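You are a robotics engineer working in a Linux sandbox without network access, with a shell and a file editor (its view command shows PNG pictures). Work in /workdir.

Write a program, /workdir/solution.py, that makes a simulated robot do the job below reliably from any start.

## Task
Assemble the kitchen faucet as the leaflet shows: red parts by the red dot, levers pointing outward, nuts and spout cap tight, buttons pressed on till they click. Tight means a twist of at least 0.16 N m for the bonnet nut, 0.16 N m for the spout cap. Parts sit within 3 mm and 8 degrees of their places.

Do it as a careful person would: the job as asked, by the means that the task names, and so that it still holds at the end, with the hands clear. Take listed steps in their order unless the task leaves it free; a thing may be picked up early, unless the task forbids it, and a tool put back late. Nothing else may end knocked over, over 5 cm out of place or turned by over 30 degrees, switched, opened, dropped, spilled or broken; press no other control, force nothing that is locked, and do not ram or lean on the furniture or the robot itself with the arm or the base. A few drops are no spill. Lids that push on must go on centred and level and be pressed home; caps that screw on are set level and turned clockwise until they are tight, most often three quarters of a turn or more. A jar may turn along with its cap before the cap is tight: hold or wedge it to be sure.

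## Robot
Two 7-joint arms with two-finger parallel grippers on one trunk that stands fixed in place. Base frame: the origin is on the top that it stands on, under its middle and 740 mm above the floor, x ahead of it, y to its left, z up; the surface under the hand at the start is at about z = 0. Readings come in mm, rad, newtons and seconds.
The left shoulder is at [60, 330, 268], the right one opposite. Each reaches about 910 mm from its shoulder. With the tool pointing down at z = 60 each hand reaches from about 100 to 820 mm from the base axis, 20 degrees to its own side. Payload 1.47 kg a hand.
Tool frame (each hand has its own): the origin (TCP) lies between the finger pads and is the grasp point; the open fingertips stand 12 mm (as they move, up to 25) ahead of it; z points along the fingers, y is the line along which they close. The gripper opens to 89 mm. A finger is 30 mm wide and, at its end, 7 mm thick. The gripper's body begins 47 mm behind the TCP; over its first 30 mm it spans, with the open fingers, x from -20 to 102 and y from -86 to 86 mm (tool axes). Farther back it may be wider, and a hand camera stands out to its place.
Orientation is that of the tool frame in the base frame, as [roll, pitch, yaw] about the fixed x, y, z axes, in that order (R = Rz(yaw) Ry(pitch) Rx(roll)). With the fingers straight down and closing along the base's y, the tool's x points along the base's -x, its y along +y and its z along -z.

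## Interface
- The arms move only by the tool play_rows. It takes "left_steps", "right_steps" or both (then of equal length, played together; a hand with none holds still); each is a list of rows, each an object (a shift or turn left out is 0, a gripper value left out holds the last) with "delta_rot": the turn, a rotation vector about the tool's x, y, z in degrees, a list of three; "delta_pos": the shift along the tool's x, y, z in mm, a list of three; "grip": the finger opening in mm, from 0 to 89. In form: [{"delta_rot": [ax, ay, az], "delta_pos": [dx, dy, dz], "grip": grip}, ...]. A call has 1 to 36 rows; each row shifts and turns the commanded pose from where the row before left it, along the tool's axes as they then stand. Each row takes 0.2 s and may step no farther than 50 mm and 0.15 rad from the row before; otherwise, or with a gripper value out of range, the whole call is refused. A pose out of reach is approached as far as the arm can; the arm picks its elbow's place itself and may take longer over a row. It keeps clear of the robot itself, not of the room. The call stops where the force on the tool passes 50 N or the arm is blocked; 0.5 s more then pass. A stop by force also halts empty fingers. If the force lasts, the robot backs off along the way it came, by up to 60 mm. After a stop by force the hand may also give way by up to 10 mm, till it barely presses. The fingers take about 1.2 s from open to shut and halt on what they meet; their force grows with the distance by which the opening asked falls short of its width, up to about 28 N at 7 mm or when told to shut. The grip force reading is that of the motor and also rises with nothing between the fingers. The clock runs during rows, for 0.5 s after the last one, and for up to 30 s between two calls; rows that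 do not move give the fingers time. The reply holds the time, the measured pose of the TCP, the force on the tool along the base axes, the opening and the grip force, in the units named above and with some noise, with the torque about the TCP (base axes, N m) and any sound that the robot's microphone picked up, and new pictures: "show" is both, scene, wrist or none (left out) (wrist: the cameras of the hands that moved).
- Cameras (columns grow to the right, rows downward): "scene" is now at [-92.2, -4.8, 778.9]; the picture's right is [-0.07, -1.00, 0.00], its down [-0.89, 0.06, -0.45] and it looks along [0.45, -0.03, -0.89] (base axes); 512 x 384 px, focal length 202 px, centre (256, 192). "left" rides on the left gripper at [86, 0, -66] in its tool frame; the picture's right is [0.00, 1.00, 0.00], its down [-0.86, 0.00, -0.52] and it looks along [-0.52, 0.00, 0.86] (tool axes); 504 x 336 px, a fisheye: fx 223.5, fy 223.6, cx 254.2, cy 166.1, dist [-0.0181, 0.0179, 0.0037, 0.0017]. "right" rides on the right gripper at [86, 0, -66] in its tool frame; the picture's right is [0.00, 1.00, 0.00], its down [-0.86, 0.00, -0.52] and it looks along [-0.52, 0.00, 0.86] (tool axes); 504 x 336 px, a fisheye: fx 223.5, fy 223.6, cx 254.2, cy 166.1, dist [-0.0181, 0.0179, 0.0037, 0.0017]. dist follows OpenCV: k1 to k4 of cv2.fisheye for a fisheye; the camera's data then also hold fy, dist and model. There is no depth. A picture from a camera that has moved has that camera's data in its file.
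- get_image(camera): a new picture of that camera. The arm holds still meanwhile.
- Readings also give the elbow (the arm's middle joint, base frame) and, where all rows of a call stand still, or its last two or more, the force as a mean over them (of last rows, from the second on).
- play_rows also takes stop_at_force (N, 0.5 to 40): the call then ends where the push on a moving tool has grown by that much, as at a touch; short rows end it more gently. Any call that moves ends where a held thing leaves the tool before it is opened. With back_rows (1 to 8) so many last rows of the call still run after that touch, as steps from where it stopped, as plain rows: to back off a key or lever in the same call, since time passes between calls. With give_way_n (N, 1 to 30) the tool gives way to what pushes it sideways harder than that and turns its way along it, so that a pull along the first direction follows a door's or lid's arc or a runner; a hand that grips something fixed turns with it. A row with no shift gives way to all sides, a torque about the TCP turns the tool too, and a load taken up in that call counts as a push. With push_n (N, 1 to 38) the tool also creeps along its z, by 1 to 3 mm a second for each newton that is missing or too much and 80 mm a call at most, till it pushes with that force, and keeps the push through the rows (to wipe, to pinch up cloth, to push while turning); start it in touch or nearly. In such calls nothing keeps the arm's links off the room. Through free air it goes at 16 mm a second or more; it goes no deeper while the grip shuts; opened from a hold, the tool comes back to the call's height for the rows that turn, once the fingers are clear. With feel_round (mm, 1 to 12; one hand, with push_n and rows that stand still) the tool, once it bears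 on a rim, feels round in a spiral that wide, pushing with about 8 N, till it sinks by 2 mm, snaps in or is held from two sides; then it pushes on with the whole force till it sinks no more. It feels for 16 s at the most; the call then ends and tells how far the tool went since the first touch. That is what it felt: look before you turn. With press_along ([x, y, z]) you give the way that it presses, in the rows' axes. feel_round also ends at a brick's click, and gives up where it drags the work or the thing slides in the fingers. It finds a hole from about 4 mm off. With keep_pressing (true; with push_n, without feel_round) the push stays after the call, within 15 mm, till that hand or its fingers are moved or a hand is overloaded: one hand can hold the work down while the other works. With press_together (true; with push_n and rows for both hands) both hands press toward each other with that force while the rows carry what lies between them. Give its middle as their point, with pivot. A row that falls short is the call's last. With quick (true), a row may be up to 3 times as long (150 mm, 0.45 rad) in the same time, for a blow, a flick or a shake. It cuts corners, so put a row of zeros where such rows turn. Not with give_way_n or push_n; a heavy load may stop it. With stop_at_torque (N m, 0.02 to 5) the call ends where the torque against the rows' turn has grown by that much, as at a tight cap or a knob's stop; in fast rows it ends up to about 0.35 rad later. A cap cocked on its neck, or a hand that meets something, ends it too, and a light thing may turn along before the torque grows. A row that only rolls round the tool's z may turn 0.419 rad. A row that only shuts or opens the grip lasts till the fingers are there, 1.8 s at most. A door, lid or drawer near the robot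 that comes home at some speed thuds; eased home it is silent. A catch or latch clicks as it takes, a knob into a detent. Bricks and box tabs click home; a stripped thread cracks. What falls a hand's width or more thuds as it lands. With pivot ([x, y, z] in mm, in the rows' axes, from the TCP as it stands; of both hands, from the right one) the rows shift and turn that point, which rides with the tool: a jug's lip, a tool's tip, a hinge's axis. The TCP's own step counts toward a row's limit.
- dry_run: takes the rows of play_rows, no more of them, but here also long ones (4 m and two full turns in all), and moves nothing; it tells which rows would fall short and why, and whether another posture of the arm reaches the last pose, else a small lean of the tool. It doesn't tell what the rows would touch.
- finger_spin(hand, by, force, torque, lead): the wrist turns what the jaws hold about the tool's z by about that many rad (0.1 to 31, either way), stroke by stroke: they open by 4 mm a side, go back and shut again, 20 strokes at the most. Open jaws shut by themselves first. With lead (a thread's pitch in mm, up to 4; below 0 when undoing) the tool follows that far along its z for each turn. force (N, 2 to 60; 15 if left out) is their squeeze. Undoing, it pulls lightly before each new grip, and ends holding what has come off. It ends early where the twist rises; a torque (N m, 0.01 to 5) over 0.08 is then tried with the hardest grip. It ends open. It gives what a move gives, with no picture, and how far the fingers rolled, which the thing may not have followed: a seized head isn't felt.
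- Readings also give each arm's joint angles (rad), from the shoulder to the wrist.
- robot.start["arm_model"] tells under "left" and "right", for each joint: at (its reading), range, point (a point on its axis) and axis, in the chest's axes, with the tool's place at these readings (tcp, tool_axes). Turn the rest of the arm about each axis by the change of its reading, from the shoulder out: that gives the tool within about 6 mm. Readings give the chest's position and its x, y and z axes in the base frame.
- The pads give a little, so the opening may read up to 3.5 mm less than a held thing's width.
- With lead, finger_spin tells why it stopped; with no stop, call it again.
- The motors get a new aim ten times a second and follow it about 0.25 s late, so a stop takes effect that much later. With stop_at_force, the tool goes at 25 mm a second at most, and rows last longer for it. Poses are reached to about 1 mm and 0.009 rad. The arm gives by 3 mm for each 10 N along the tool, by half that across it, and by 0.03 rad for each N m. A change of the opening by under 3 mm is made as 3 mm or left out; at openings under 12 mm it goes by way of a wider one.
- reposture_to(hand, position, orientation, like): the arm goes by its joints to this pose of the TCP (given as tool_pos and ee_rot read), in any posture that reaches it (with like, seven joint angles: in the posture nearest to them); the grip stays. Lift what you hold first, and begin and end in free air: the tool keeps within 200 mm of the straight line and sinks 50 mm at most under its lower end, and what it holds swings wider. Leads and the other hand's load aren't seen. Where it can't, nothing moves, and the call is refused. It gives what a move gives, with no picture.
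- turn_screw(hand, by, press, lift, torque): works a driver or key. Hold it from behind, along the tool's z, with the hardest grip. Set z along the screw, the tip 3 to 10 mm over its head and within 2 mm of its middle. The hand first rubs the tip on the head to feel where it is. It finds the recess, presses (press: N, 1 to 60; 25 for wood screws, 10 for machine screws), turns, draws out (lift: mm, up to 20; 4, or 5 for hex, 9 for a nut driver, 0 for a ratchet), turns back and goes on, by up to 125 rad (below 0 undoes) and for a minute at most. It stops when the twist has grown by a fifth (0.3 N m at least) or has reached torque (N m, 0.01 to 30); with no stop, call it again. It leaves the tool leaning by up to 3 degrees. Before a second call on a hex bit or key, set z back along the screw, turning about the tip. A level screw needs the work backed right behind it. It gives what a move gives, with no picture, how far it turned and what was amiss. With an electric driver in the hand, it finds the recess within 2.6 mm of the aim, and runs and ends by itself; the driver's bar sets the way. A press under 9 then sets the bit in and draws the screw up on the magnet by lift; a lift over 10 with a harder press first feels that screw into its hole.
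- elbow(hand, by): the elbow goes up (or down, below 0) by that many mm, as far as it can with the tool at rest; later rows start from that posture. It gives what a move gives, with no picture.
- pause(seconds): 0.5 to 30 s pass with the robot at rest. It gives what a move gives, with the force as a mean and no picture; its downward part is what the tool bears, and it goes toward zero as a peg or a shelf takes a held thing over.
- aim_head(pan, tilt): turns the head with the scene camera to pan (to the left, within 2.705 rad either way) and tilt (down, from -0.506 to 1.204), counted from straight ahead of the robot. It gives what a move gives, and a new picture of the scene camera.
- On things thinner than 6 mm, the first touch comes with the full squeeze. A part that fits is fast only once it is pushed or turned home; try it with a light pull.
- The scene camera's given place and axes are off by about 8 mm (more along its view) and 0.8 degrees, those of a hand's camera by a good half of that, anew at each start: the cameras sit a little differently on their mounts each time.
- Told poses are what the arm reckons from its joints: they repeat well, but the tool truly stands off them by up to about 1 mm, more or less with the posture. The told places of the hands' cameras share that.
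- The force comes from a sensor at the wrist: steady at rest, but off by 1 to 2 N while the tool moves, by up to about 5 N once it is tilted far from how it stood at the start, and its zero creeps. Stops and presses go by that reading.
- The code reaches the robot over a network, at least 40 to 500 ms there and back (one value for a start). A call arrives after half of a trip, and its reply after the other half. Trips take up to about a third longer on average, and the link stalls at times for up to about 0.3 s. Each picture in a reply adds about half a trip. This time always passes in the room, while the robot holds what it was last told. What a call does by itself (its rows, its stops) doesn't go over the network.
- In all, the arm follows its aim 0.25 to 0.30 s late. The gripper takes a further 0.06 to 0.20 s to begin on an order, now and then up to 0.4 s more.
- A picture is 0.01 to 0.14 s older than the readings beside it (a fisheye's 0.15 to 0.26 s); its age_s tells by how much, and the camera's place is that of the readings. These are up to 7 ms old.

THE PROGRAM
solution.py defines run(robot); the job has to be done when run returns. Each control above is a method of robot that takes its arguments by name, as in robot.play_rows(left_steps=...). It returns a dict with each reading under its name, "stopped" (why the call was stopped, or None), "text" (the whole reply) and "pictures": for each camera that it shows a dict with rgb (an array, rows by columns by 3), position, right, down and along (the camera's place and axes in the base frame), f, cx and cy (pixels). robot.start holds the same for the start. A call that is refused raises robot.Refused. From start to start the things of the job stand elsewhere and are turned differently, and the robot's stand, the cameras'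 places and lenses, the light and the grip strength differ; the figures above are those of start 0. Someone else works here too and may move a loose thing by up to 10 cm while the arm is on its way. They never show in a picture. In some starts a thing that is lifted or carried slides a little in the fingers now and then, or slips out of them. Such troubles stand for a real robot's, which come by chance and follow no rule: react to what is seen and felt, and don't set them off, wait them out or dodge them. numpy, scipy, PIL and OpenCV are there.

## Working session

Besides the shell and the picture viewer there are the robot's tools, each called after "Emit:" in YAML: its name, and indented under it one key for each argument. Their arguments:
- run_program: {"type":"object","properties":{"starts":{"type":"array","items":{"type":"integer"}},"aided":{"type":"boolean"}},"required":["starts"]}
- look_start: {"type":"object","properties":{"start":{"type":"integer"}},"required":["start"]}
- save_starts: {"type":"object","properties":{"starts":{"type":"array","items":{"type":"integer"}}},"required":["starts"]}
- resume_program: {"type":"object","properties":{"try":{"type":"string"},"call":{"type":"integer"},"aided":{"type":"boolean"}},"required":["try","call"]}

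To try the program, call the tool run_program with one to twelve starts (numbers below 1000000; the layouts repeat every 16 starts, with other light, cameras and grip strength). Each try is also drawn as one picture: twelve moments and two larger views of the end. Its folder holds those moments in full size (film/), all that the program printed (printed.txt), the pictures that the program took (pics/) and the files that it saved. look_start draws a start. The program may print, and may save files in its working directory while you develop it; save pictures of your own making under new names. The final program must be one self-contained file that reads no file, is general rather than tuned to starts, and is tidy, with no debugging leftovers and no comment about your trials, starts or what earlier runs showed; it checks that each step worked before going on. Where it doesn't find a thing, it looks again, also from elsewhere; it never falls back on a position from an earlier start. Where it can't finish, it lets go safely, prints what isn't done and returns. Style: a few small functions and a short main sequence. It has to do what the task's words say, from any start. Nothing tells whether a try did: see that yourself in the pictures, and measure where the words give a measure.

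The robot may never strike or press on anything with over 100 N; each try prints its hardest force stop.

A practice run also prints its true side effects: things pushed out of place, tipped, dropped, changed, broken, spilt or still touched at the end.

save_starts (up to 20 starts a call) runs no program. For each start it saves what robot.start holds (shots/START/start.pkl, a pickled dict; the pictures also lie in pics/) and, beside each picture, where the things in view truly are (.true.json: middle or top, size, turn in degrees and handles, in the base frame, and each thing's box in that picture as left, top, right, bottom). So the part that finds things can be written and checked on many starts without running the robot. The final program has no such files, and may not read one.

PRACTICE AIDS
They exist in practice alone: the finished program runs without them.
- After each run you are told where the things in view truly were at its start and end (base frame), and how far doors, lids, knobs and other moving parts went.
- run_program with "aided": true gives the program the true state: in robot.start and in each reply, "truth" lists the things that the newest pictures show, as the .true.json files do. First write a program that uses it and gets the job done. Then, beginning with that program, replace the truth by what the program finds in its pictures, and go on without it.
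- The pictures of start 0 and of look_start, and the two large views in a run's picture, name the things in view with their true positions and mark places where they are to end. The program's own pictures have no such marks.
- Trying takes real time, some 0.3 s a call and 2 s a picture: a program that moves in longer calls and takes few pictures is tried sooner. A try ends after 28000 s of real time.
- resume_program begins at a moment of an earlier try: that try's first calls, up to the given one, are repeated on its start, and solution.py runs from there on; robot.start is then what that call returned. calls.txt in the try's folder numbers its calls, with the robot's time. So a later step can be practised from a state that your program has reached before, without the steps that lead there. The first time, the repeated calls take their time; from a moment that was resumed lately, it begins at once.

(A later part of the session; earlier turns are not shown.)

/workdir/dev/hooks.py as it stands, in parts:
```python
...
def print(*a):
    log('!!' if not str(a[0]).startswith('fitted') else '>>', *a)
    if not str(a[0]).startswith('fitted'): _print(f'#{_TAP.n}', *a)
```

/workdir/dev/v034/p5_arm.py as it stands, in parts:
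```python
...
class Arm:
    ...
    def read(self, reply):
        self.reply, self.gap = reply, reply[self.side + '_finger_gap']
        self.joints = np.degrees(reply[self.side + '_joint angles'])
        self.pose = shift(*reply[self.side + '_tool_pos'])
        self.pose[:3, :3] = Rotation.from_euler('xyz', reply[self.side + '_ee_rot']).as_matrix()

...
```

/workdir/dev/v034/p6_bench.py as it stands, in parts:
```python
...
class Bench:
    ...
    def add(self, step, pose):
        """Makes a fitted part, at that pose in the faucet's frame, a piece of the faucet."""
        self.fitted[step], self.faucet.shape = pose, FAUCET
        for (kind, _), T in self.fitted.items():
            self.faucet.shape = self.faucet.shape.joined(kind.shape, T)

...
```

```bash
cd /workdir; dev/sm 034 4017 "fitted: spout" "fitted: cap" 200 | head -50; echo; echo 4019; grep -n "^#643 " runs/034_start4019/log.txt | cut -d: -f1 | while read n; do sed -n "$((n-42)),$((n+1))p" runs/034_start4019/log.txt | cut -c1-200; done
```

```text
>> fitted: spout
 = swivel_spout None
======== FIT cap after call 406
 = approach right square True handle 0 open 58 polar [ 17.5 237.7 32.2 -0. 0. 192.8] part in tool [ 0. 0. 32.2] lean 0
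 = sight cap at [ 286.4 -258.8 16. ] yaw 0 lean 0 truth [286.0, -259.0, 16.0] yaw -167.0 tilt 0 err [ 0.4 0.2 -0. ] merit 0.70
#413 t=938 R close_on>squeeze>grip 1 p=[ 287.3 -258.7 32.6] yaw=30 F=[ 0.8 0.1 -0.2] Tz=0.0 g=39.2 
!! the cap has slipped out
======== FIT cap after call 418
 = search cap [ 126.3 -419.3] [446.3 -99.3] views 4
 86 [0.82, 1.0] cap at [ 351.1 -235.6 16. ] yaw -6 lean 179 
 = approach right square False handle 0 open 58 polar [ 15.3 300.6 29. 57. -19.9 251.4] part in tool [10. 0. 11.7] lean 120
 = sight cap at [ 351.1 -235.6 16. ] yaw 14 lean 179 merit 0.75
#437 t=1008 R close_on>squeeze>grip 1 p=[ 350. -250.4 28.9] yaw=90 F=[ 1.1 -0.3 -0.6] Tz=0.17 g=39.2 
 = check_hold held [ 9. 0. 11.7] lean 124.9 moved [ 0.1 -0.3 0.9 4.7 1.3 0. ] merit 0.86 cap at [ 349.4 -268.8 40.1] yaw 14 lean 174 truth [349.0, -270.0, 41.0] yaw 20.0 tilt 180 err [ 0.4 1.2 -0.9]
 = put_down cap at [ 237.7 -543.7 23.1] yaw -128 lean 80 truth [239.0, -544.0, 23.0] yaw -131.0 tilt 74 err [-1.3 0.3 0.1] foot 0.8 polar [-49.3 295. 35. -11.2 43.7 194.1]
======== FIT cap after call 445
 = search cap [ 77.7 -703.7] [ 397.7 -383.7] views 4
 31 [0.55, 1.0] cap at [ 230.9 -548. 20.2] yaw -127 lean 91 truth [231.0, -548.0, 20.0] yaw -127.0 tilt 90 err [-0.1 -0. 0.2]
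 = approach right square False handle 0 open 58 polar [-54. 268.8 39.9 24.6 -14.9 193.8] part in tool [17.4 -0. 28.9] lean 70
 = sight cap at [ 230.6 -547.1 20.1] yaw -124 lean 91 truth [231.0, -548.0, 20.0] yaw -127.0 tilt 90 err [-0.4 0.9 0.1] merit 0.53
#467 t=1098 R close_on>squeeze>grip 1 p=[ 217.6 -546.9 40.1] yaw=-42 F=[1.7 0.2 0.1] Tz=0.04 g=39.5 
 = check_hold held [18.1 0. 29.1] lean 69.8 moved [ 0. 0. -0.4 -0.2 0. 0. ] merit 0.56 cap at [ 212.6 -550.1 60.1] yaw -125 lean 91 truth [213.0, -550.0, 60.0] yaw -125.0 tilt 90 err [-0.4 -0.1 0.1]
 = put_down cap at [ 239.5 -542.7 26. ] yaw -141 lean 24 truth [239.0, -542.0, 22.0] yaw -168.0 tilt 18 err [ 0.5 -0.7 4. ] foot 3.3 polar [-50.6 292.5 44.7 11.6 44.3 165.8]
======== FIT cap after call 475
 = search cap [ 79.5 -702.7] [ 399.5 -382.7] views 4
 54 [0.73, 1.0] cap at [ 241.3 -548.4 16. ] yaw 0 lean 0 truth [241.0, -548.0, 16.0] yaw -163.0 tilt 0 err [ 0.3 -0.4 -0. ]
 = approach right square True handle 0 open 58 polar [-50.3 283.9 32.2 -0. 0. 185.5] part in tool [ 0. 0. 32.2] lean 0
 = sight cap at [ 241.4 -548.4 16. ] yaw 0 lean 0 truth [241.0, -548.0, 16.0] yaw -163.0 tilt 0 err [ 0.4 -0.4 -0. ] merit 0.66
#494 t=1179 R close_on>squeeze>grip 1 p=[ 241.9 -548.8 31.8] yaw=-45 F=[ 1.6 0.2 -0.7] Tz=0.01 g=40.0 
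 = check_hold held [-0.8 0. 31.9] lean 0.1 moved [-0.2 0.1 0. 0.1 0.1 0. ] merit 0.60 cap at [ 241.3 -547.7 60.3] yaw 0 lean 0 truth [242.0, -548.0, 60.0] yaw -163.0 tilt 0 err [-0.7 0.3 0.3]
!! the cap has slipped out
======== FIT cap after call 501
 = search cap [ 142.2 -676.2] [ 462.2 -356.2] views 4
 60 [0.78, 1.0] cap at [ 284.6 -519.1 16. ] yaw 0 lean 0 truth [285.0, -519.0, 16.0] yaw -156.0 tilt 0 err [-0.4 -0.1 -0. ]
 = approach right square True handle 0 open 58 polar [-40.1 293.6 32.2 0. 0. 175.1] part in tool [ 0. 0. 32.2] lean 0
 = sight cap at [ 284.5 -519.1 16. ] yaw 0 lean 0 truth [285.0, -519.0, 16.0] yaw -156.0 tilt 0 err [-0.5 -0.1 -0. ] merit 0.70
#520 t=1253 R close_on>squeeze>grip 1 p=[ 284.6 -518.8 32.4] yaw=-45 F=[ 1.3 0.3 -0.1] Tz=0.01 g=39.5 
 = check_hold held [-0.1 0. 32.3] lean 0.0 moved [-0.1 0.1 -0. -0. -0. -0. ] merit 0.55 cap at [ 284.5 -519.3 61.1] yaw -0 lean 0 truth [285.0, -519.0, 61.0] yaw -156.0 tilt 0 err [-0.5 -0.3 0.1]
 = check_hold held [ 0. 0.1 32.3] lean 0.1 moved [ 0.1 -0.1 -0. -0. -0. -0. ] merit 0.48 cap at [398.2 -48.7 163.1] yaw -165 lean 0 truth [398.0, -49.0, 163.0] yaw 39.0 tilt 0 err [0.2 0.3 0.1]
 = check_hold held [ 0. 0.1 32.3] lean 0.1 moved [-0. -0. -0. -0. -0. -0.] merit 0.39 cap at [399.9 -50. 166.3] yaw -165 lean 0 truth [400.0, -50.0, 166.0] yaw 39.0 tilt 0 err [-0.1 0. 0.3]
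 = lower True above goal [ 0. -0.3 0.6]
#536 t=1282 R close_on>squeeze>grip 1 p=[400.2 -50. 148.7] yaw=144 F=[ 0.1 -1.6 -0.4] Tz=-0.01 g=39.2 
#541 t=1293 R close_on>squeeze>grip 1 p=[400.6 -50.3 148. ] yaw=145 F=[ 0.6 -1.5 -0.1] Tz=0.0 g=39.5 
#546 t=1304 R close_on>squeeze>grip 1 p=[400.5 -50.1 146.6] yaw=144 F=[ 0.6 -0.7 -0.3] Tz=-0.02 g=39.5 
#551 t=1314 R close_on>squeeze>grip 1 p=[400.1 -50.1 145.6] yaw=144 F=[ 0.8 -0.5 -0.3] Tz=-0.02 g=39.2 
#556 t=1320 R close_on>squeeze>grip 1 p=[400. -49.9 145.5] yaw=120 F=[ 1.4 -0.3 -0.7] Tz=0.02 g=39.2 
 = press height 0.3
 = inspect off seat [-0.1 -0.1 -0. 0. 0. -0. ] merit 0.51 cap at [400.1 -50.1 127.6] yaw -0 lean 0 truth [400.0, -50.0, 128.0] yaw 41.0 tilt 0 err [ 0.1 -0.1 -0.4] SPOUT truth [330.0, -50.0, 114.0] ya

4019
#612 t=1349 R persist>fit>lift 4  p=[ 304.9 -470.1   73.1] yaw=-30 F=[-0.4 -0.6  0.1] Tz=-0.01 g=20.8 
#613 t=1350 R fit>lift>look 1 {'show': 'wrist'} p=[ 304.8 -470.    72.7] yaw=-30 F=[-0.3 -0.6  0.4] Tz=-0.02 g=20.8 
  = check_hold [0.2s] held [-1.1 -0.  27.4] lean 0.0 moved [-0. -0.  0. -0.  0.  0.] merit 0.48 blue button at [ 303.9 -469.4   51.6] yaw -90 lean 0 truth [304.0, -470.0, 51.0] yaw -61.0 tilt 0 err [-
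#615 t=1355 R insert>bring>travel 16  p=[ 400.9 -151.1  167.5] yaw=30 F=[-0.3 -0.7  0.1] Tz=-0.01 g=20.5 
#616 t=1356 R insert>aim>look 1 {'show': 'wrist'} p=[ 400.9 -151.3  167.4] yaw=30 F=[-0.2 -0.6  0.1] Tz=-0.01 g=20.5 
  = check_hold [0.1s] held [-10.3  -0.   25.3] lean 5.0 moved [-4.6 -7.9  2.1  4.4 -2.5  0. ] merit 0.56 blue button at [ 391.5 -156.8  148.4] yaw -30 lean 5 truth [387.0, -159.0, 142.0] yaw -3.0 tilt
#617 t=1357 R insert>aim>move 1  p=[ 411.5 -147.5  166. ] yaw=30 F=[-0.4 -0.7  0. ] Tz=-0.02 g=20.5 
#618 t=1358 R insert>aim>look 1 {'show': 'wrist'} p=[ 411.3 -147.6  165.7] yaw=30 F=[-0.5 -0.7  0.2] Tz=-0.02 g=20.5 
  = check_hold [0.1s] held [-10.3  -0.   25.3] lean 5.0 moved [-0. -0.  0. -0.  0. -0.] merit 0.60 blue button at [ 400.5 -153.8  147.7] yaw -30 lean 0 truth [395.0, -156.0, 142.0] yaw -4.0 tilt 7 err
#619 t=1360 R insert>aim>move 1  p=[ 410.7 -145.1  164.5] yaw=30 F=[-0.4 -0.8  0.1] Tz=-0.02 g=20.5 
#620 t=1360 R insert>aim>look 1 {'show': 'wrist'} p=[ 410.8 -145.2  164.7] yaw=30 F=[-0.3 -0.8 -0.1] Tz=-0.02 g=20.5 
  = check_hold [0.2s] held [-10.3  -0.   25.3] lean 5.0 moved [ 0.  0. -0. -0.  0. -0.] merit 0.58 blue button at [ 400.  -151.4  146.7] yaw -30 lean 0 truth [395.0, -154.0, 141.0] yaw -4.0 tilt 7 err
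#621 t=1362 R insert>aim>move 1  p=[ 410.7 -146.5  165.5] yaw=30 F=[-0.3 -0.7  0. ] Tz=-0.02 g=20.5 
#622 t=1363 R insert>aim>look 1 {'show': 'wrist'} p=[ 410.6 -146.4  165.4] yaw=30 F=[-0.4 -0.5  0. ] Tz=-0.02 g=20.5 
  = check_hold [0.1s] held [-10.2  -0.   25.3] lean 5.0 moved [-0.  0.  0. -0.  0. -0.] merit 0.59 blue button at [ 399.8 -152.6  147.4] yaw -30 lean 0 truth [395.0, -155.0, 142.0] yaw -4.0 tilt 7 err
  = aim [2.5s] goal [ 410.9 -146.3  143.7] part [ 400.2 -152.5  119.4]
#623 t=1365 R insert>lower>move 3 {'stop_at_force': 6} p=[ 410.8 -145.9  153.7] yaw=30 F=[-0.5 -1.   0.7] Tz=0.0 g=20.5 stopped in row 3 (right hand): the force on the tool changed by as much as was a
#624 t=1380 R fit>insert>lower 3 {'push_n': 8, 'feel_round': 4} p=[ 416.5 -144.6  149.5] yaw=29 F=[-2.5  0.5  3.1] Tz=-0.06 g=20.5 the right tool went since the first touch: [5.7, 1.4, -4.1] | stopped
#625 t=1389 R fit>insert>lower 3 {'push_n': 8, 'feel_round': 4} p=[ 415.1 -145.   149.9] yaw=28 F=[0.3 0.2 1. ] Tz=-0.03 g=20.5 the right tool went since the first touch: [-1.7, -0.6, 0.8] | stopped i
  = lower [0.1s] False above goal [4.2 1.3 6.2]
#626 t=1390 R fit>insert>move 2  p=[ 414.5 -145.2  164.9] yaw=28 F=[-0.4 -0.7  0. ] Tz=-0.02 g=20.5 
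#628 t=1392 R insert>bring>travel 5  p=[ 411.6 -145.5  164.9] yaw=30 F=[-0.4 -0.6 -0.1] Tz=-0.01 g=20.5 
#629 t=1393 R insert>aim>look 1 {'show': 'wrist'} p=[ 411.6 -145.6  164.8] yaw=30 F=[-0.3 -0.8  0. ] Tz=-0.02 g=20.5 
  = check_hold [0.1s] held [-10.3  -0.   25.3] lean 5.1 moved [-0.  -0.1 -0.   0.  -0.  -0. ] merit 0.63 blue button at [ 400.8 -151.8  146.8] yaw -30 lean 0 truth [396.0, -154.0, 142.0] yaw -4.0 tilt
#630 t=1395 R insert>aim>move 1  p=[ 410.4 -146.3  166. ] yaw=30 F=[-0.3 -0.6 -0.1] Tz=-0.01 g=20.5 
#631 t=1396 R insert>aim>look 1 {'show': 'wrist'} p=[ 410.5 -146.2  165.9] yaw=30 F=[-0.2 -0.7 -0.2] Tz=-0.01 g=20.5 
  = check_hold [0.1s] held [-10.3  -0.   25.3] lean 5.1 moved [-0. -0. -0.  0. -0. -0.] merit 0.63 blue button at [ 399.6 -152.5  147.9] yaw -30 lean 0 truth [395.0, -155.0, 143.0] yaw -3.0 tilt 4 err
  = aim [1.0s] goal [ 410.8 -146.   143.7] part [ 400.  -152.2  119.4]
#632 t=1398 R insert>lower>move 3 {'stop_at_force': 6} p=[ 410.9 -146.   153.5] yaw=30 F=[-0.9 -0.7  0.9] Tz=-0.02 g=20.5 stopped in row 3 (right hand): the force on the tool changed by as much as was
#633 t=1411 R fit>insert>lower 3 {'push_n': 8, 'feel_round': 4} p=[ 416.5 -143.7  149.3] yaw=30 F=[-2.  -0.6  2.6] Tz=-0.04 g=20.5 the right tool went since the first touch: [5.2, 2.3, -4.0] | stopped
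#634 t=1419 R fit>insert>lower 3 {'push_n': 8, 'feel_round': 4} p=[ 414.8 -144.   149.8] yaw=30 F=[ 0.2 -0.4  1.1] Tz=-0.02 g=20.5 the right tool went since the first touch: [-1.6, -0.7, 0.6] | stoppe
  = lower [0.1s] False above goal [4.  2.  6.1]
#635 t=1420 R fit>insert>move 2  p=[ 414.3 -144.5  165.1] yaw=30 F=[-0.4 -0.8  0. ] Tz=-0.01 g=20.5 
#637 t=1422 R insert>bring>travel 5  p=[ 411.2 -145.7  165.4] yaw=30 F=[-0.2 -0.8 -0.1] Tz=-0.01 g=20.5 
#638 t=1423 R insert>aim>look 1 {'show': 'wrist'} p=[ 411.3 -145.6  165.5] yaw=30 F=[-0.4 -0.7  0.1] Tz=-0.01 g=20.5 
  = check_hold [0.1s] held [-10.3  -0.   25.3] lean 5.2 moved [-0.  0. -0.  0. -0. -0.] merit 0.64 blue button at [ 400.4 -151.7  147.5] yaw -30 lean 0 truth [396.0, -154.0, 142.0] yaw -4.0 tilt 3 err
  = aim [0.5s] goal [ 410.8 -145.9  143.7] part [ 399.9 -152.2  119.5]
#639 t=1425 R insert>lower>move 3 {'stop_at_force': 6} p=[ 410.8 -145.3  153. ] yaw=30 F=[-2.2 -0.1  4.5] Tz=-0.03 g=20.5 
#640 t=1426 R insert>lower>move 5 {'stop_at_force': 6} p=[ 410.8 -145.2  153. ] yaw=30 F=[-0.8 -0.7  0.8] Tz=-0.01 g=20.5 stopped in row 3 (right hand): the force on the tool changed by as much as was
#641 t=1439 R fit>insert>lower 3 {'push_n': 8, 'feel_round': 4} p=[ 416.1 -143.3  149.3] yaw=30 F=[-1.6 -1.   2. ] Tz=-0.01 g=20.5 the right tool went since the first touch: [5.4, 1.9, -3.7] | stopped
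#642 t=1446 R fit>insert>lower 3 {'push_n': 8, 'feel_round': 4} p=[ 415.4 -143.8  149.4] yaw=32 F=[-0.9  0.2  1.3] Tz=-0.04 g=20.5 the right tool went since the first touch: [-0.8, -0.6, 0.6] | stoppe
  = lower [0.0s] False above goal [4.6 2.1 5.7]
#643 t=1447 R fit>insert>move 2  p=[ 415.4 -144.3  165.1] yaw=32 F=[-0.3 -0.7 -0.1] Tz=-0.02 g=20.5 
!! the blue button does not go in
```

```bash
cd /workdir; dev/sm 034 4023 "fitted: spout" "fitted: red button" 200 | head -70
```

```text
>> fitted: spout
 = swivel_spout None
======== FIT cap after call 572
 = approach right square True handle 0 open 58 polar [ 59.9 349.2 32.2 -0. 0. 180.2] part in tool [ 0. 0. 32.2] lean 0
 = sight cap at [234.8 -27.2 16. ] yaw 0 lean 0 truth [235.0, -27.0, 16.0] yaw 24.0 tilt 0 err [-0.2 -0.2 -0. ] merit 0.64
#579 t=1334 R close_on>squeeze>grip 1 p=[235.1 -26.4 31.6] yaw=60 F=[-0.4 0.1 1. ] Tz=0.02 g=39.5 
 = check_hold held [-0.8 0. 31.5] lean 0.0 moved [ 0. -0. -0. 0. -0. 0.] merit 0.66 cap at [234.4 -27.6 61.3] yaw -0 lean 0 truth [235.0, -28.0, 61.0] yaw 24.0 tilt 0 err [-0.6 0.4 0.3]
!! the cap has slipped out
======== FIT cap after call 586
 = search cap [ 189. -256.1] [509. 63.9] views 4
 62 [0.76, 1.0] cap at [242.6 -73.9 16. ] yaw -0 lean 0 truth [242.0, -74.0, 16.0] yaw 4.0 tilt 0 err [ 0.6 0.1 -0. ]
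 = approach right square True handle 0 open 58 polar [ 54.5 314.5 32.2 -0. 0. 185.5] part in tool [ 0. 0. 32.2] lean 0
 = sight cap at [242.2 -73.8 16. ] yaw -0 lean 0 truth [242.0, -74.0, 16.0] yaw 4.0 tilt 0 err [ 0.2 0.2 -0. ] merit 0.64
#605 t=1406 R close_on>squeeze>grip 1 p=[241.7 -74.3 31.9] yaw=60 F=[-0.8 0. 0.2] Tz=0.01 g=39.5 
 = check_hold held [ 0.7 0. 31.7] lean 0.1 moved [ 0.1 0.2 -0. -0.1 0. -0. ] merit 0.66 cap at [242.2 -73.2 61.3] yaw -0 lean 0 truth [242.0, -73.0, 61.0] yaw 4.0 tilt 0 err [ 0.2 -0.2 0.3]
 = check_hold held [ 1. 0. 31.8] lean 0.0 moved [ 0.1 0.2 -0.1 0. -0. -0. ] merit 0.48 cap at [ 400.3 -150. 165.7] yaw 75 lean 0 truth [401.0, -150.0, 166.0] yaw 79.0 tilt 0 err [-0.7 -0. -0.3]
 = check_hold held [ 1.1 0. 31.8] lean 0.1 moved [ 0.1 0.1 -0. 0.1 -0.1 -0. ] merit 0.49 cap at [ 400.3 -150. 166.5] yaw 75 lean 0 truth [401.0, -150.0, 166.0] yaw 79.0 tilt 0 err [-0.7 -0. 0.5]
 = lower True above goal [-0.4 0.5 0.4]
#620 t=1429 R close_on>squeeze>grip 1 p=[ 399.3 -149.3 147.8] yaw=133 F=[0.6 0.7 0.7] Tz=0.01 g=39.5 
#625 t=1440 R close_on>squeeze>grip 1 p=[ 399.4 -149.7 147.4] yaw=133 F=[-0.3 -0.2 0.7] Tz=0.01 g=39.9 
#630 t=1450 R close_on>squeeze>grip 1 p=[ 399.5 -149.9 146.4] yaw=133 F=[-0.8 -0.6 1. ] Tz=0.01 g=39.9 
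#635 t=1460 R close_on>squeeze>grip 1 p=[ 399.1 -149.3 145. ] yaw=133 F=[0.2 0.7 0.7] Tz=0.01 g=39.9 
#640 t=1465 R close_on>squeeze>grip 1 p=[ 399.9 -150.7 144.2] yaw=105 F=[ 0.8 -0.1 0.6] Tz=0.01 g=39.9 
 = press height 0.5
 = inspect off seat [-0.6 0.1 -0.2 0. 0. 0. ] merit 0.53 cap at [ 399.4 -150.4 127.5] yaw -0 lean 0 truth [400.0, -150.0, 128.0] yaw 87.0 tilt 0 err [-0.6 -0.4 -0.5] SPOUT truth [330.0, -150.0, 114.0]
>> fitted: cap
======== FIT lever after call 649
 = approach left square True handle 0 open 44 polar [-43.8 363.4 27.2 -0. -0. 274.5] part in tool [ 0. 0. 27.2] lean 0
 = sight lever at [311.8 54.6 7.7] yaw -114 lean 0 truth [311.0, 55.0, 8.0] yaw -114.0 tilt 0 err [ 0.8 -0.4 -0.3] merit 0.69
#661 t=1518 L close_on>squeeze>grip 1 p=[322.9 78.7 26.7] yaw=51 F=[0.5 0.3 0.8] Tz=-0.01 g=25.5 
 = check_hold held [-0.9 0.1 26.5] lean 0.0 moved [ 1.1 -0.2 0.1 0. 0. 0. ] merit 0.61 lever at [311.2 53.6 53. ] yaw -114 lean 0 truth [310.0, 54.0, 53.0] yaw -115.0 tilt 0 err [ 1.2 -0.4 0. ]
 = check_hold held [-1.2 0.1 26.5] lean 0.0 moved [ 0.3 -0.1 0. -0. -0. -0.6] merit 0.44 lever at [400.1 -21.8 148.5] yaw 89 lean 0 truth [400.0, -21.0, 148.0] yaw 89.0 tilt 0 err [ 0.1 -0.8 0.5]
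 = check_hold held [-1.2 0.1 26.5] lean 0.0 moved [-0. 0. 0. -0. -0. -0.1] merit 0.45 lever at [400.4 -22.9 149.2] yaw 90 lean 0 truth [400.0, -22.0, 149.0] yaw 90.0 tilt 0 err [ 0.4 -0.9 0.2]
 = lower True above goal [-0.1 -0.1 -0.3]
 = inspect off seat [-0.2 0.4 0.9 0. 6. -0.3] merit 0.55 lever at [399.7 -22.1 108. ] yaw 90 lean 6 truth [399.0, -22.0, 109.0] yaw 91.0 tilt 7 err [ 0.7 -0.1 -1. ]
>> fitted: lever
======== FIT lever after call 675
 = approach right square True handle 0 open 44 polar [-74.7 244.7 27.2 0. 0. 120.9] part in tool [ 0. 0. 27.2] lean 0
 = sight lever at [ 136.5 -543.3 7.7] yaw 60 lean 0 truth [136.0, -543.0, 8.0] yaw 61.0 tilt 0 err [ 0.5 -0.3 -0.3] merit 0.73
#684 t=1559 R close_on>squeeze>grip 1 p=[ 122.7 -566.1 27.7] yaw=-135 F=[-0.6 -0.4 0.5] Tz=0.02 g=25.5 
 = check_hold held [-1.3 0. 27.6] lean 0.0 moved [ 0.7 -0.2 0. 0. 0. 0.2] merit 0.60 lever at [ 136.4 -542.1 52.5] yaw 60 lean 0 truth [137.0, -542.0, 52.0] yaw 60.0 tilt 0 err [-0.6 -0.1 0.5]
!! the lever has slipped out
======== FIT lever after call 691
 = search lever [ 100.9 -655.8] [ 420.9 -335.8] views 4
 86 [0.75, 1.0] lever at [ 239.1 -515.2 7.7] yaw 126 lean 0 truth [239.0, -515.0, 8.0] yaw 125.0 tilt 0 err [ 0.1 -0.2 -0.3]
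 = approach right square True handle 0 open 44 polar [-46.7 283.3 27.2 0. 0. 157.4] part in tool [ 0. 0. 27.2] lean 0
 = sight lever at [ 239. -515. 7.7] yaw 125 lean 0 truth [239.0, -515.0, 8.0] yaw 125.0 tilt 0 err [ 0. -0. -0.3] merit 0.78
#710 t=1634 R close_on>squeeze>grip 1 p=[ 254.3 -536.1 27.9] yaw=-70 F=[-1.4 -0.2 0.8] Tz=0.03 g=25.5 
 = check_hold held [ 0. 0. 27.8] lean 0.0 moved [ 0. 0. -0. -0. -0. 0.] merit 0.64 lever at [ 239. -514.5 52.6] yaw 125 lean 0 truth [238.0, -514.0, 53.0] yaw 125.0 tilt 0 err [ 1. -0.5 -0.4]
 = check_hold held [-0.1 0.1 27.8] lean 0.0 moved [ 0.1 -0. 0. 0. 0.1 0.3] merit 0.69 lever at [ 400.5 -279.4 149.8] yaw -90 lean 0 truth [401.0, -280.0, 150.0] yaw -90.0 tilt 0 err [-0.5 0.6 -0.2]
 = check_hold held [-0.1 0.1 27.8] lean 0.1 moved [ 0. 0. -0. 0. 0. 0.] merit 0.66 lever at [ 400. -278.2 148.5] yaw -90 lean 0 truth [400.0, -279.0, 148.0] yaw -90.0 tilt 0 err [0. 0.8 0.5]
 = lower True above goal [ 0.3 0.1 -0.2]
 = inspect off seat [ 0.5 0.2 0.3 0. 6.3 -0.7] merit 0.67 lever at [ 399.8 -279.5 107.2] yaw -91 lean 6 truth [400.0, -279.0, 109.0] yaw -91.0 tilt 7 err [-0.2 -0.5 -1.8]
>> fitted: lever
======== FIT red button after call 724
 = approach right square True handle 0 open 39 polar [ 8.7 240.7 27.3 0. 0. 141.3] part in tool [ 0. -0. 27.3] lean 0
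 = sight red button at [ 298. -292.8 6.2] yaw 0 lean 0 truth [299.0, -293.0, 6.0] yaw -120.0 tilt 0 err [-1. 0.2 0.2] merit 0.77
#731 t=1668 R close_on>squeeze>grip 1 p=[ 297.6 -292.5 28.3] yaw=-30 F=[-1. -0.1 0.5] Tz=0.02 g=20.9 
 = check_hold held [ 0.3 0. 28.1] lean 0.0 moved [-0.1 0.1 0. 0. 0. -0. ] merit 0.38 red button at [ 298.3 -292.2 51.2] yaw 0 lean 0 truth [299.0, -292.0, 51.0] yaw -120.0 tilt 0 err [-0.7 -0.2 0.2]
 = check_hold held [ 0.2 0. 28.1] lean 0.0 moved [-0.1 0.1 0. 0. 0. 0. ] merit 0.48 red button at [400. -49. 146.6] yaw 75 lean 0 truth [401.0, -49.0, 147.0] yaw -60.0 tilt 0 err [-1. 0. -0.4]
 = check_hold held [ 0.1 0. 28. ] lean 0.0 moved [-0.1 0.1 0. -0. -0. -0. ] merit 0.53 red button at [400.2 -48.3 147.4] yaw 75 lean 0 truth [401.0, -48.0, 148.0] yaw -60.0 tilt 0 err [-0.8 -0.3 -0.6]
 = lower True above goal [-0.8 -0.5 -0.7]
 = press height -0.0
 = inspect off seat [-0.5 -0.5 0.6 0. 0. -0. ] merit 0.60 red button at [399.5 -48.9 125.4] yaw -0 lean 0 truth [400.0, -48.0, 125.0] yaw -61.0 tilt 0 err [-0.5 -0.9 0.4]
```

```bash
cd /workdir; dev/sm 034 4021 "fitted: red cart" "fitted: blue cart" 190 | head -30; dev/sm 034 4021 "FIT bell" "fitted: ring" 190 | grep -v "close_on" | head -70
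```

```text
>> fitted: red cartridge
======== FIT blue cartridge after call 116
 = approach left square False handle 0 open 25.8 polar [-11.4 166.7 67.5 -2.8 19.8 188.1] part in tool [15.1 0. 66.3] lean 20
 = sight blue cartridge at [214.7 296.9 30. ] yaw 172 lean 0 truth [215.0, 297.0, 30.0] yaw 73.0 tilt 0 err [-0.3 -0.1 -0. ] merit 0.60
#123 t=319 L close_on>squeeze>grip 1 p=[223.4 295.2 67.7] yaw=-8 F=[-0.1 0.1 0.1] Tz=0.02 g=7.9 
 = check_hold held [14.6 0.1 66.8] lean 19.9 moved [ 0.2 0.1 0.1 -0. -0.1 0. ] merit 0.64 blue cartridge at [223. 295.5 72.8] yaw 172 lean 0 truth [223.0, 295.0, 73.0] yaw 82.0 tilt 2 err [ 
 = put_down blue cartridge at [362.8 505.2 32.7] yaw -150 lean 0 truth [363.0, 505.0, 30.0] yaw 120.0 tilt 2 err [-0.2 0.2 2.7] foot 2.7 polar [ 30.1 358.8 70.5 0.1 19.9 180.2]
======== FIT blue cartridge after call 131
 = search blue cartridge [202.8 345.2] [522.8 665.2] views 4
 52 [0.65, 0.7] blue cartridge at [361.7 504.5 30.1] yaw -145 lean 1 truth [362.0, 504.0, 30.0] yaw 120.0 tilt 0 err [-0.3 0.5 0.1]
 = approach left square True handle 0 open 25.8 polar [ 30. 348.1 62.7 0.2 -0.8 185. ] part in tool [ 0. 0. 62.6] lean 0
 = sight blue cartridge at [361.6 504.3 30.1] yaw -146 lean 1 truth [362.0, 504.0, 30.0] yaw 120.0 tilt 0 err [-0.4 0.3 0.1] merit 0.59
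#150 t=399 L close_on>squeeze>grip 1 p=[360.6 503.6 62.9] yaw=34 F=[ 0. -0.5 0.3] Tz=0.02 g=7.9 
 = check_hold held [ 0.5 0. 62.9] lean 0.1 moved [ 0.3 0. 0. -0. -0.1 -0. ] merit 0.54 blue cartridge at [361.2 503.9 74.9] yaw -146 lean 1 truth [362.0, 504.0, 75.0] yaw 125.0 tilt 0 err [-
!! the blue cartridge has slipped out
======== FIT blue cartridge after call 157
 = search blue cartridge [ 301.7 -158.2] [621.7 161.8] views 4
 43 [0.58, 0.51] blue cartridge at [483.6 57. 30. ] yaw 177 lean 0 truth [483.0, 57.0, 30.0] yaw 98.0 tilt 0 err [ 0.6 -0. -0. ]
 = approach right square True handle 0 open 25.8 polar [ 42.4 573.7 62.6 -0. -0. 314.4] part in tool [ 0. -0. 62.6] lean 0
 = sight blue cartridge at [483.7 56. 30. ] yaw -172 lean 0 truth [483.0, 57.0, 30.0] yaw 98.0 tilt 0 err [ 0.7 -1. -0. ] merit 0.60
 = approach right square True handle 0 open 16.8 polar [ 42.3 573.2 62.6 -0. 0. 235.9] part in tool [ 0. -0. 62.6] lean 0
 = sight blue cartridge at [483.3 55.6 30. ] yaw -177 lean 0 truth [483.0, 57.0, 30.0] yaw 98.0 tilt 0 err [ 0.3 -1.4 -0. ] merit 0.58
#183 t=495 R close_on>squeeze>grip 1 p=[482.6 55.2 63.4] yaw=93 F=[-0.3 0.8 0.1] Tz=0.01 g=7.9 
 = check_hold held [ 0.1 0. 63.5] lean 0.1 moved [-0. 0.2 0. 0.1 -0. 0. ] merit 0.51 blue cartridge at [483.1 55.5 74.6] yaw -177 lean 0 truth [483.0, 56.0, 75.0] yaw 92.0 tilt 1 err [ 0.1 -
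 = check_hold held [ 0. -0. 63.5] lean 0.0 moved [ 0. 0. 0. -0. -0. -0.] merit 0.53 blue cartridge at [ 400.4 -101.9 132.5] yaw -180 lean 0 truth [401.0, -101.0, 132.0] yaw 89.0 tilt 0 err [
 = check_hold held [ 0.1 -0. 63.5] lean 0.0 moved [ 0. -0. -0. -0. 0. -0.] merit 0.50 blue cartridge at [ 399.4 -102.7 132.3] yaw -180 lean 0 truth [400.0, -102.0, 132.0] yaw 89.0 tilt 0 err
 = lower True above goal [0.4 0. 0.6]
 = inspect off seat [ 0.4 -0. 0.1 0. 0. 0. ] merit 0.53 blue cartridge at [ 400.6 -102.2 92.9] yaw -0 lean 0 truth [400.0, -102.0, 93.0] yaw 90.0 tilt 0 err [ 0.6 -0.2 -0.1]
======== FIT bell after call 360
 = approach left square True handle 0 open 67.4 polar [ 10.4 225.5 38. -0. 0. 184.5] part in tool [ 0. -0. 38.] lean 0
 = sight bell at [281.9 370.8 20. ] yaw -0 lean 0 truth [282.0, 371.0, 20.0] yaw 93.0 tilt 0 err [-0.1 -0.2 -0. ] merit 0.49
!! the bell has slipped out
======== FIT bell after call 371
 = search bell [121.9 210.9] [441.9 530.9] views 4
 60 [0.65, 1.0] bell at [298.8 378.9 20. ] yaw -0 lean 0 truth [299.0, 379.0, 20.0] yaw 86.0 tilt 0 err [-0.2 -0.1 -0. ]
 = approach left square True handle 0 open 67.4 polar [ 11.6 243.8 38. 0. 0. 153.3] part in tool [ 0. -0. 38.] lean 0
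 = sight bell at [299.3 378.7 20. ] yaw -0 lean 0 truth [299.0, 379.0, 20.0] yaw 86.0 tilt 0 err [ 0.3 -0.3 -0. ] merit 0.45
 = check_hold held [-1. 0.1 37.9] lean 0.0 moved [-0.4 0. 0. -0. -0. 0. ] merit 0.58 bell at [299.2 379. 64.8] yaw -0 lean 0 truth [299.0, 379.0, 65.0] yaw 86.0 tilt 0 err [ 0.2 -0. -0.2]
 = check_hold held [-1. 0.2 37.8] lean 0.0 moved [-0. -0.1 0. -0. -0. -0. ] merit 0.50 bell at [400.5 101.6 155.5] yaw -15 lean 0 truth [400.0, 101.0, 155.0] yaw 72.0 tilt 0 err [0.5 0.6 0.5
 = check_hold held [-1. 0.2 37.8] lean 0.0 moved [-0. -0. 0. 0. 0. -0.] merit 0.53 bell at [401.3 102.5 156.2] yaw -15 lean 0 truth [401.0, 102.0, 156.0] yaw 71.0 tilt 0 err [0.3 0.5 0.2]
 = check_hold held [-1. 0.2 37.8] lean 0.0 moved [-0. -0. 0. 0. 0. -0.] merit 0.52 bell at [400. 101.6 155.9] yaw -15 lean 0 truth [400.0, 101.0, 156.0] yaw 71.0 tilt 0 err [ 0. 0.6 -0.1]
 = check_hold held [-0.9 0.3 37.8] lean 0.0 moved [ 0. -0. 0. -0. -0. 0.] merit 0.49 bell at [401.1 102.4 155.6] yaw -15 lean 0 truth [401.0, 102.0, 156.0] yaw 72.0 tilt 0 err [ 0.1 0.4 -0.4
 = lower True above goal [ 0.2 0.4 -0.2]
 = inspect off seat [ 0.7 -0.2 -1.2 0. 0. -0. ] merit 0.59 bell at [401.1 101.6 81. ] yaw -0 lean 0 truth [400.0, 103.0, 82.0] yaw 74.0 tilt 0 err [ 1.1 -1.4 -1. ]
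>> fitted: bell
======== FIT bell after call 408
 = approach left square True handle 0 open 67.4 polar [ 13.3 458.3 38. 0. 0. 166.9] part in tool [ 0. -0. 38.] lean 0
 = sight bell at [506. 435. 20.] yaw 0 lean 0 truth [506.0, 435.0, 20.0] yaw -43.0 tilt 0 err [ 0. -0. -0.] merit 0.52
 = check_hold held [-0. -0. 36.8] lean 1.8 moved [-0. 0. 1.3 0. 1.8 0. ] merit 0.69 bell at [506.3 435. 65.6] yaw 0 lean 2 truth [506.0, 435.0, 64.0] yaw -43.0 tilt 0 err [0.3 0. 1.6]
 = check_hold held [ 0. 0.1 36.9] lean 1.8 moved [ 0. -0.1 -0. 0. 0. 0. ] merit 0.63 bell at [ 399.4 -102.3 154.6] yaw -45 lean 0 truth [399.0, -102.0, 154.0] yaw -88.0 tilt 2 err [ 0.4 -0.3
 = check_hold held [ 0. 0.2 36.9] lean 1.8 moved [-0. -0.1 -0. 0. 0. -0. ] merit 0.63 bell at [ 400.7 -102.3 156.2] yaw -45 lean 0 truth [400.0, -102.0, 155.0] yaw -89.0 tilt 2 err [ 0.7 -0.
 = lower True above goal [ 0. -0.2 0.7]
 = inspect off seat [-0.2 0.7 -0.2 0. 0. 0. ] merit 0.78 bell at [ 400. -101.4 82. ] yaw -0 lean 0 truth [400.0, -102.0, 82.0] yaw -89.0 tilt 0 err [-0. 0.6 0. ]
>> fitted: bell
======== FIT diverter after call 429
 = approach left square True handle 0 open 37 polar [ 9.3 283.9 44.6 0. 0. 170.7] part in tool [ 0. 0. 44.6] lean 0
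 = sight diverter at [340.3 375.3 13.5] yaw 0 lean 0 truth [340.0, 376.0, 14.0] yaw 52.0 tilt 0 err [ 0.3 -0.7 -0.5] merit 0.70
 = check_hold held [ 0. 0. 44.7] lean 0.0 moved [ 0.1 -0. -0. 0. 0. 0. ] merit 0.20 diverter at [339.9 375.1 58.6] yaw -0 lean 0 truth [340.0, 375.0, 59.0] yaw 52.0 tilt 0 err [-0.1 0.1 -0.4
!! the diverter has slipped out
======== FIT diverter after call 443
 = search diverter [ 242.1 -160.8] [562.1 159.2] views 4
 3 [0.39, 0.79] diverter at [445.2 138.5 60.3] yaw -31 lean 37 truth [479.0, 192.0, 8.0] yaw 145.0 tilt 78 err [-33.8 -53.5 52.3]
 = search diverter (-20, -720) (720, 720) views 14
 20 [0.58, 0.8] diverter at [480.3 192.8 8.4] yaw -72 lean 77 truth [479.0, 192.0, 8.0] yaw 145.0 tilt 78 err [1.3 0.8 0.4]
 = search diverter [320.3 32.8] [640.3 352.8] views 4
 26 [0.69, 0.85] diverter at [479.9 192.5 8.6] yaw -72 lean 76 truth [479.0, 192.0, 8.0] yaw 145.0 tilt 78 err [0.9 0.5 0.6]
 = find_parts missing []
 = approach left square False handle 0 open 37 polar [-18.6 435.6 35.9 7.7 -13.8 37. ] part in tool [-11. 0. 34.9] lean 60
!! the diverter is not where it was
======== FIT diverter after call 520
 = search diverter [319.9 32.5] [639.9 352.5] views 4
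 27 [0.71, 0.82] diverter at [479.9 192.6 8.3] yaw -71 lean 78 truth [479.0, 192.0, 8.0] yaw 145.0 tilt 78 err [0.9 0.6 0.3]
 = approach right square False handle 0 open 37 polar [ 51.3 662.7 34.6 1.2 -11.1 323.8] part in tool [-15.8 -0. 31.9] lean 70
 = sight diverter at [480.6 191.4 8.4] yaw -74 lean 77 truth [479.0, 192.0, 8.0] yaw 145.0 tilt 78 err [ 1.6 -0.6 0.4] merit 0.54
 = check_hold held [-17.2 0. 32. ] lean 73.6 moved [-0.1 -0.4 -1.2 3.5 -0.9 -0. ] merit 0.69 diverter at [478.1 183. 50.4] yaw -75 lean 80 truth [476.0, 183.0, 52.0] yaw 158.0 tilt 78 err [ 
 = put_down diverter at [ 540.4 -417.2 12.8] yaw 169 lean 16 truth [541.0, -417.0, 15.0] yaw 69.0 tilt 13 err [-0.6 -0.2 -2.2] foot -1.4 polar [-12.7 483.2 31.5 56.2 -12.2 257.6]
======== FIT diverter after call 553
 = search diverter [ 380.4 -577.2] [ 700.4 -257.2] views 4
 26 [0.79, 0.85] diverter at [ 539.6 -419.3 13.5] yaw 0 lean 0 truth [540.0, -419.0, 14.0] yaw 70.0 tilt 0 err [-0.4 -0.3 -0.5]
 = approach right square True handle 0 open 37 polar [-10.6 487.9 44.6 -0. 0. 190.5] part in tool [ 0. 0. 44.6] lean 0
 = sight diverter at [ 539.3 -419.7 13.5] yaw -0 lean 0 truth [540.0, -419.0, 14.0] yaw 70.0 tilt 0 err [-0.7 -0.7 -0.5] merit 0.64
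 = check_hold held [ 0.7 0. 46.2] lean 5.3 moved [ 0.3 -0. -1.4 -0. -5.3 -0. ] merit 0.41 diverter at [ 538. -420.1 56.9] yaw 0 lean 5 truth [540.0, -420.0, 59.0] yaw 70.0 tilt 0 err [-2. -0
 = check_hold held [ 0.6 -0. 46.1] lean 5.3 moved [-0.1 0. 0. 0. 0. -0. ] merit 0.32 diverter at [401.5 0.3 155.9] yaw 45 lean 0 truth [402.0, 2.0, 157.0] yaw 115.0 tilt 5 err [-0.5 -1.7 -1.
 = check_hold held [ 0.6 -0. 46.1] lean 5.3 moved [-0. 0. 0. -0. 0. 0.] merit 0.35 diverter at [400.2 0.2 157. ] yaw 45 lean 0 truth [401.0, 1.0, 159.0] yaw 115.0 tilt 5 err [-0.8 -0.8 -2. ]
 = lower True above goal [-0.5 -0.2 -0.2]
 = inspect off seat [-0.1 0.3 -0.5 0. 0. 0. ] merit 0.59 diverter at [400.1 0.1 121.3] yaw -0 lean 0 truth [400.0, 1.0, 122.0] yaw 118.0 tilt 0 err [ 0.1 -0.9 -0.7]
>> fitted: diverter
======== FIT ring after call 586
 = approach left square True handle 0 open 61.4 polar [-57.2 307.1 25.8 -0. 0. 192.2] part in tool [ 0. 0. 25.8] lean 0
 = sight ring at [226. 72.2 4.6] yaw 0 lean 0 truth [226.0, 72.0, 5.0] yaw -127.0 tilt 0 err [ 0. 0.2 -0.4] merit 0.86
 = check_hold held [-0.6 0.1 25.5] lean 0.2 moved [ 0.1 -0.2 0. 0.1 0.1 0. ] merit 0.64 ring at [225.2 72.5 49.2] yaw -0 lean 0 truth [225.0, 72.0, 49.0] yaw -127.0 tilt 0 err [0.2 0.5 0.2]
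 = check_hold held [-0.6 0.2 25.5] lean 0.3 moved [-0. -0. 0. 0.1 0.1 0. ] merit 0.51 ring at [400.7 -0.5 154.7] yaw -0 lean 0 truth [401.0, -1.0, 155.0] yaw -127.0 tilt 1 err [-0.3 0.5 -0.3
 = lower True above goal [ 0.4 -0.1 5.2]
 = inspect off seat [ 0.3 0.4 -0.3 0. 0. -0. ] merit 0.53 ring at [400.6 0.2 66.6] yaw -0 lean 0 truth [400.0, 0.0, 67.0] yaw -126.0 tilt 0 err [ 0.6 0.2 -0.4]
```

View /workdir/runs/034_start4021/film.png

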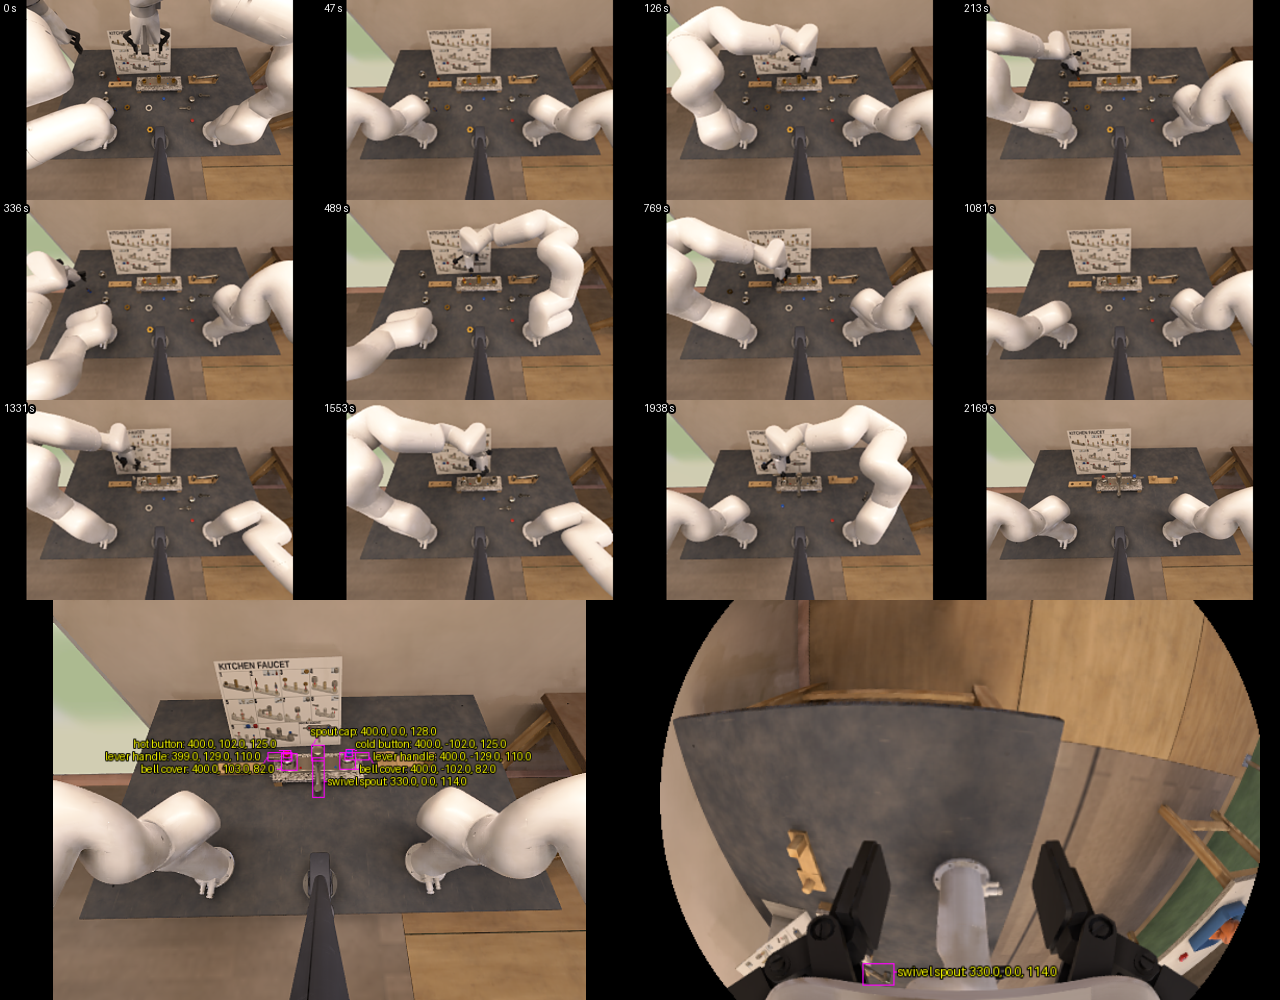

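```bash
cd /workdir/dev; awk 'length>125{print FILENAME": "FNR": "length}' p?_*.py | tr '\n' ';'; echo; cat ed.py; python3 - <<'P'
import ast,glob,re
src='\n'.join(open(f).read() for f in sorted(glob.glob('/workdir/dev/p[1-8]_*.py')))
t=ast.parse(src)
names=set()
for n in ast.walk(t):
    if isinstance(n,(ast.FunctionDef,ast.ClassDef)): names.add(n.name)
    if isinstance(n,ast.Name) and isinstance(n.ctx,ast.Store): names.add(n.id)
    if isinstance(n,ast.Attribute) and isinstance(n.ctx,ast.Store): names.add(n.attr)
    if isinstance(n,ast.alias): names.add(n.asname or n.name)
    if isinstance(n,ast.arg): names.add(n.arg)
print([n for n in names if len(re.findall(r'\b'+n+r'\b',src))<2])
print(sorted(((n.end_lineno-n.lineno+1,n.name) for n in ast.walk(t) if isinstance(n,ast.FunctionDef)),reverse=True)[:12])
P
```

```text
p3_things.py: 103: 129;p3_things.py: 115: 128;p4_find.py: 16: 126;p5_arm.py: 58: 132;p6_bench.py: 167: 128;p6_bench.py: 171: 127;p6_bench.py: 186: 126;p6_bench.py: 198: 127;p6_bench.py: 220: 126;p6_bench.py: 238: 127;p6_bench.py: 243: 130;p6_bench.py: 257: 127;p6_bench.py: 262: 129;p7_take.py: 13: 128;p7_take.py: 123: 128;p7_take.py: 171: 130;p7_take.py: 209: 127;p8_fit.py: 147: 135;
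def sub(f,a,b,n=1):
    p=open('/workdir/dev/'+f).read()
    assert p.count(a)>=1 and (n==0 or p.count(a)==n),(f,a,p.count(a))
    open('/workdir/dev/'+f,'w').write(p.replace(a,b))
def func(f,name,new,indent=''):
    """replace def/class name by new text"""
    import re
    p=open('/workdir/dev/'+f).read()
    m=re.search(rf'^{indent}(def|class) {name}\b.*\n(({indent}[ ].*)?\n)*',p,re.M); assert m,(f,name)
    tail=len(m.group(0))-len(m.group(0).rstrip('\n'))
    open('/workdir/dev/'+f,'w').write(p[:m.start()]+(new.strip('\n')+'\n'*tail if new else '')+p[m.end():])
['run']
[(24, 'screw'), (22, 'locate'), (21, 'fit'), (20, 'take'), (19, 'sight'), (19, 'calibrate'), (16, 'route'), (16, 'persist'), (16, 'inspect'), (16, 'grasps'), (16, 'free_spots'), (16, 'approach')]
```

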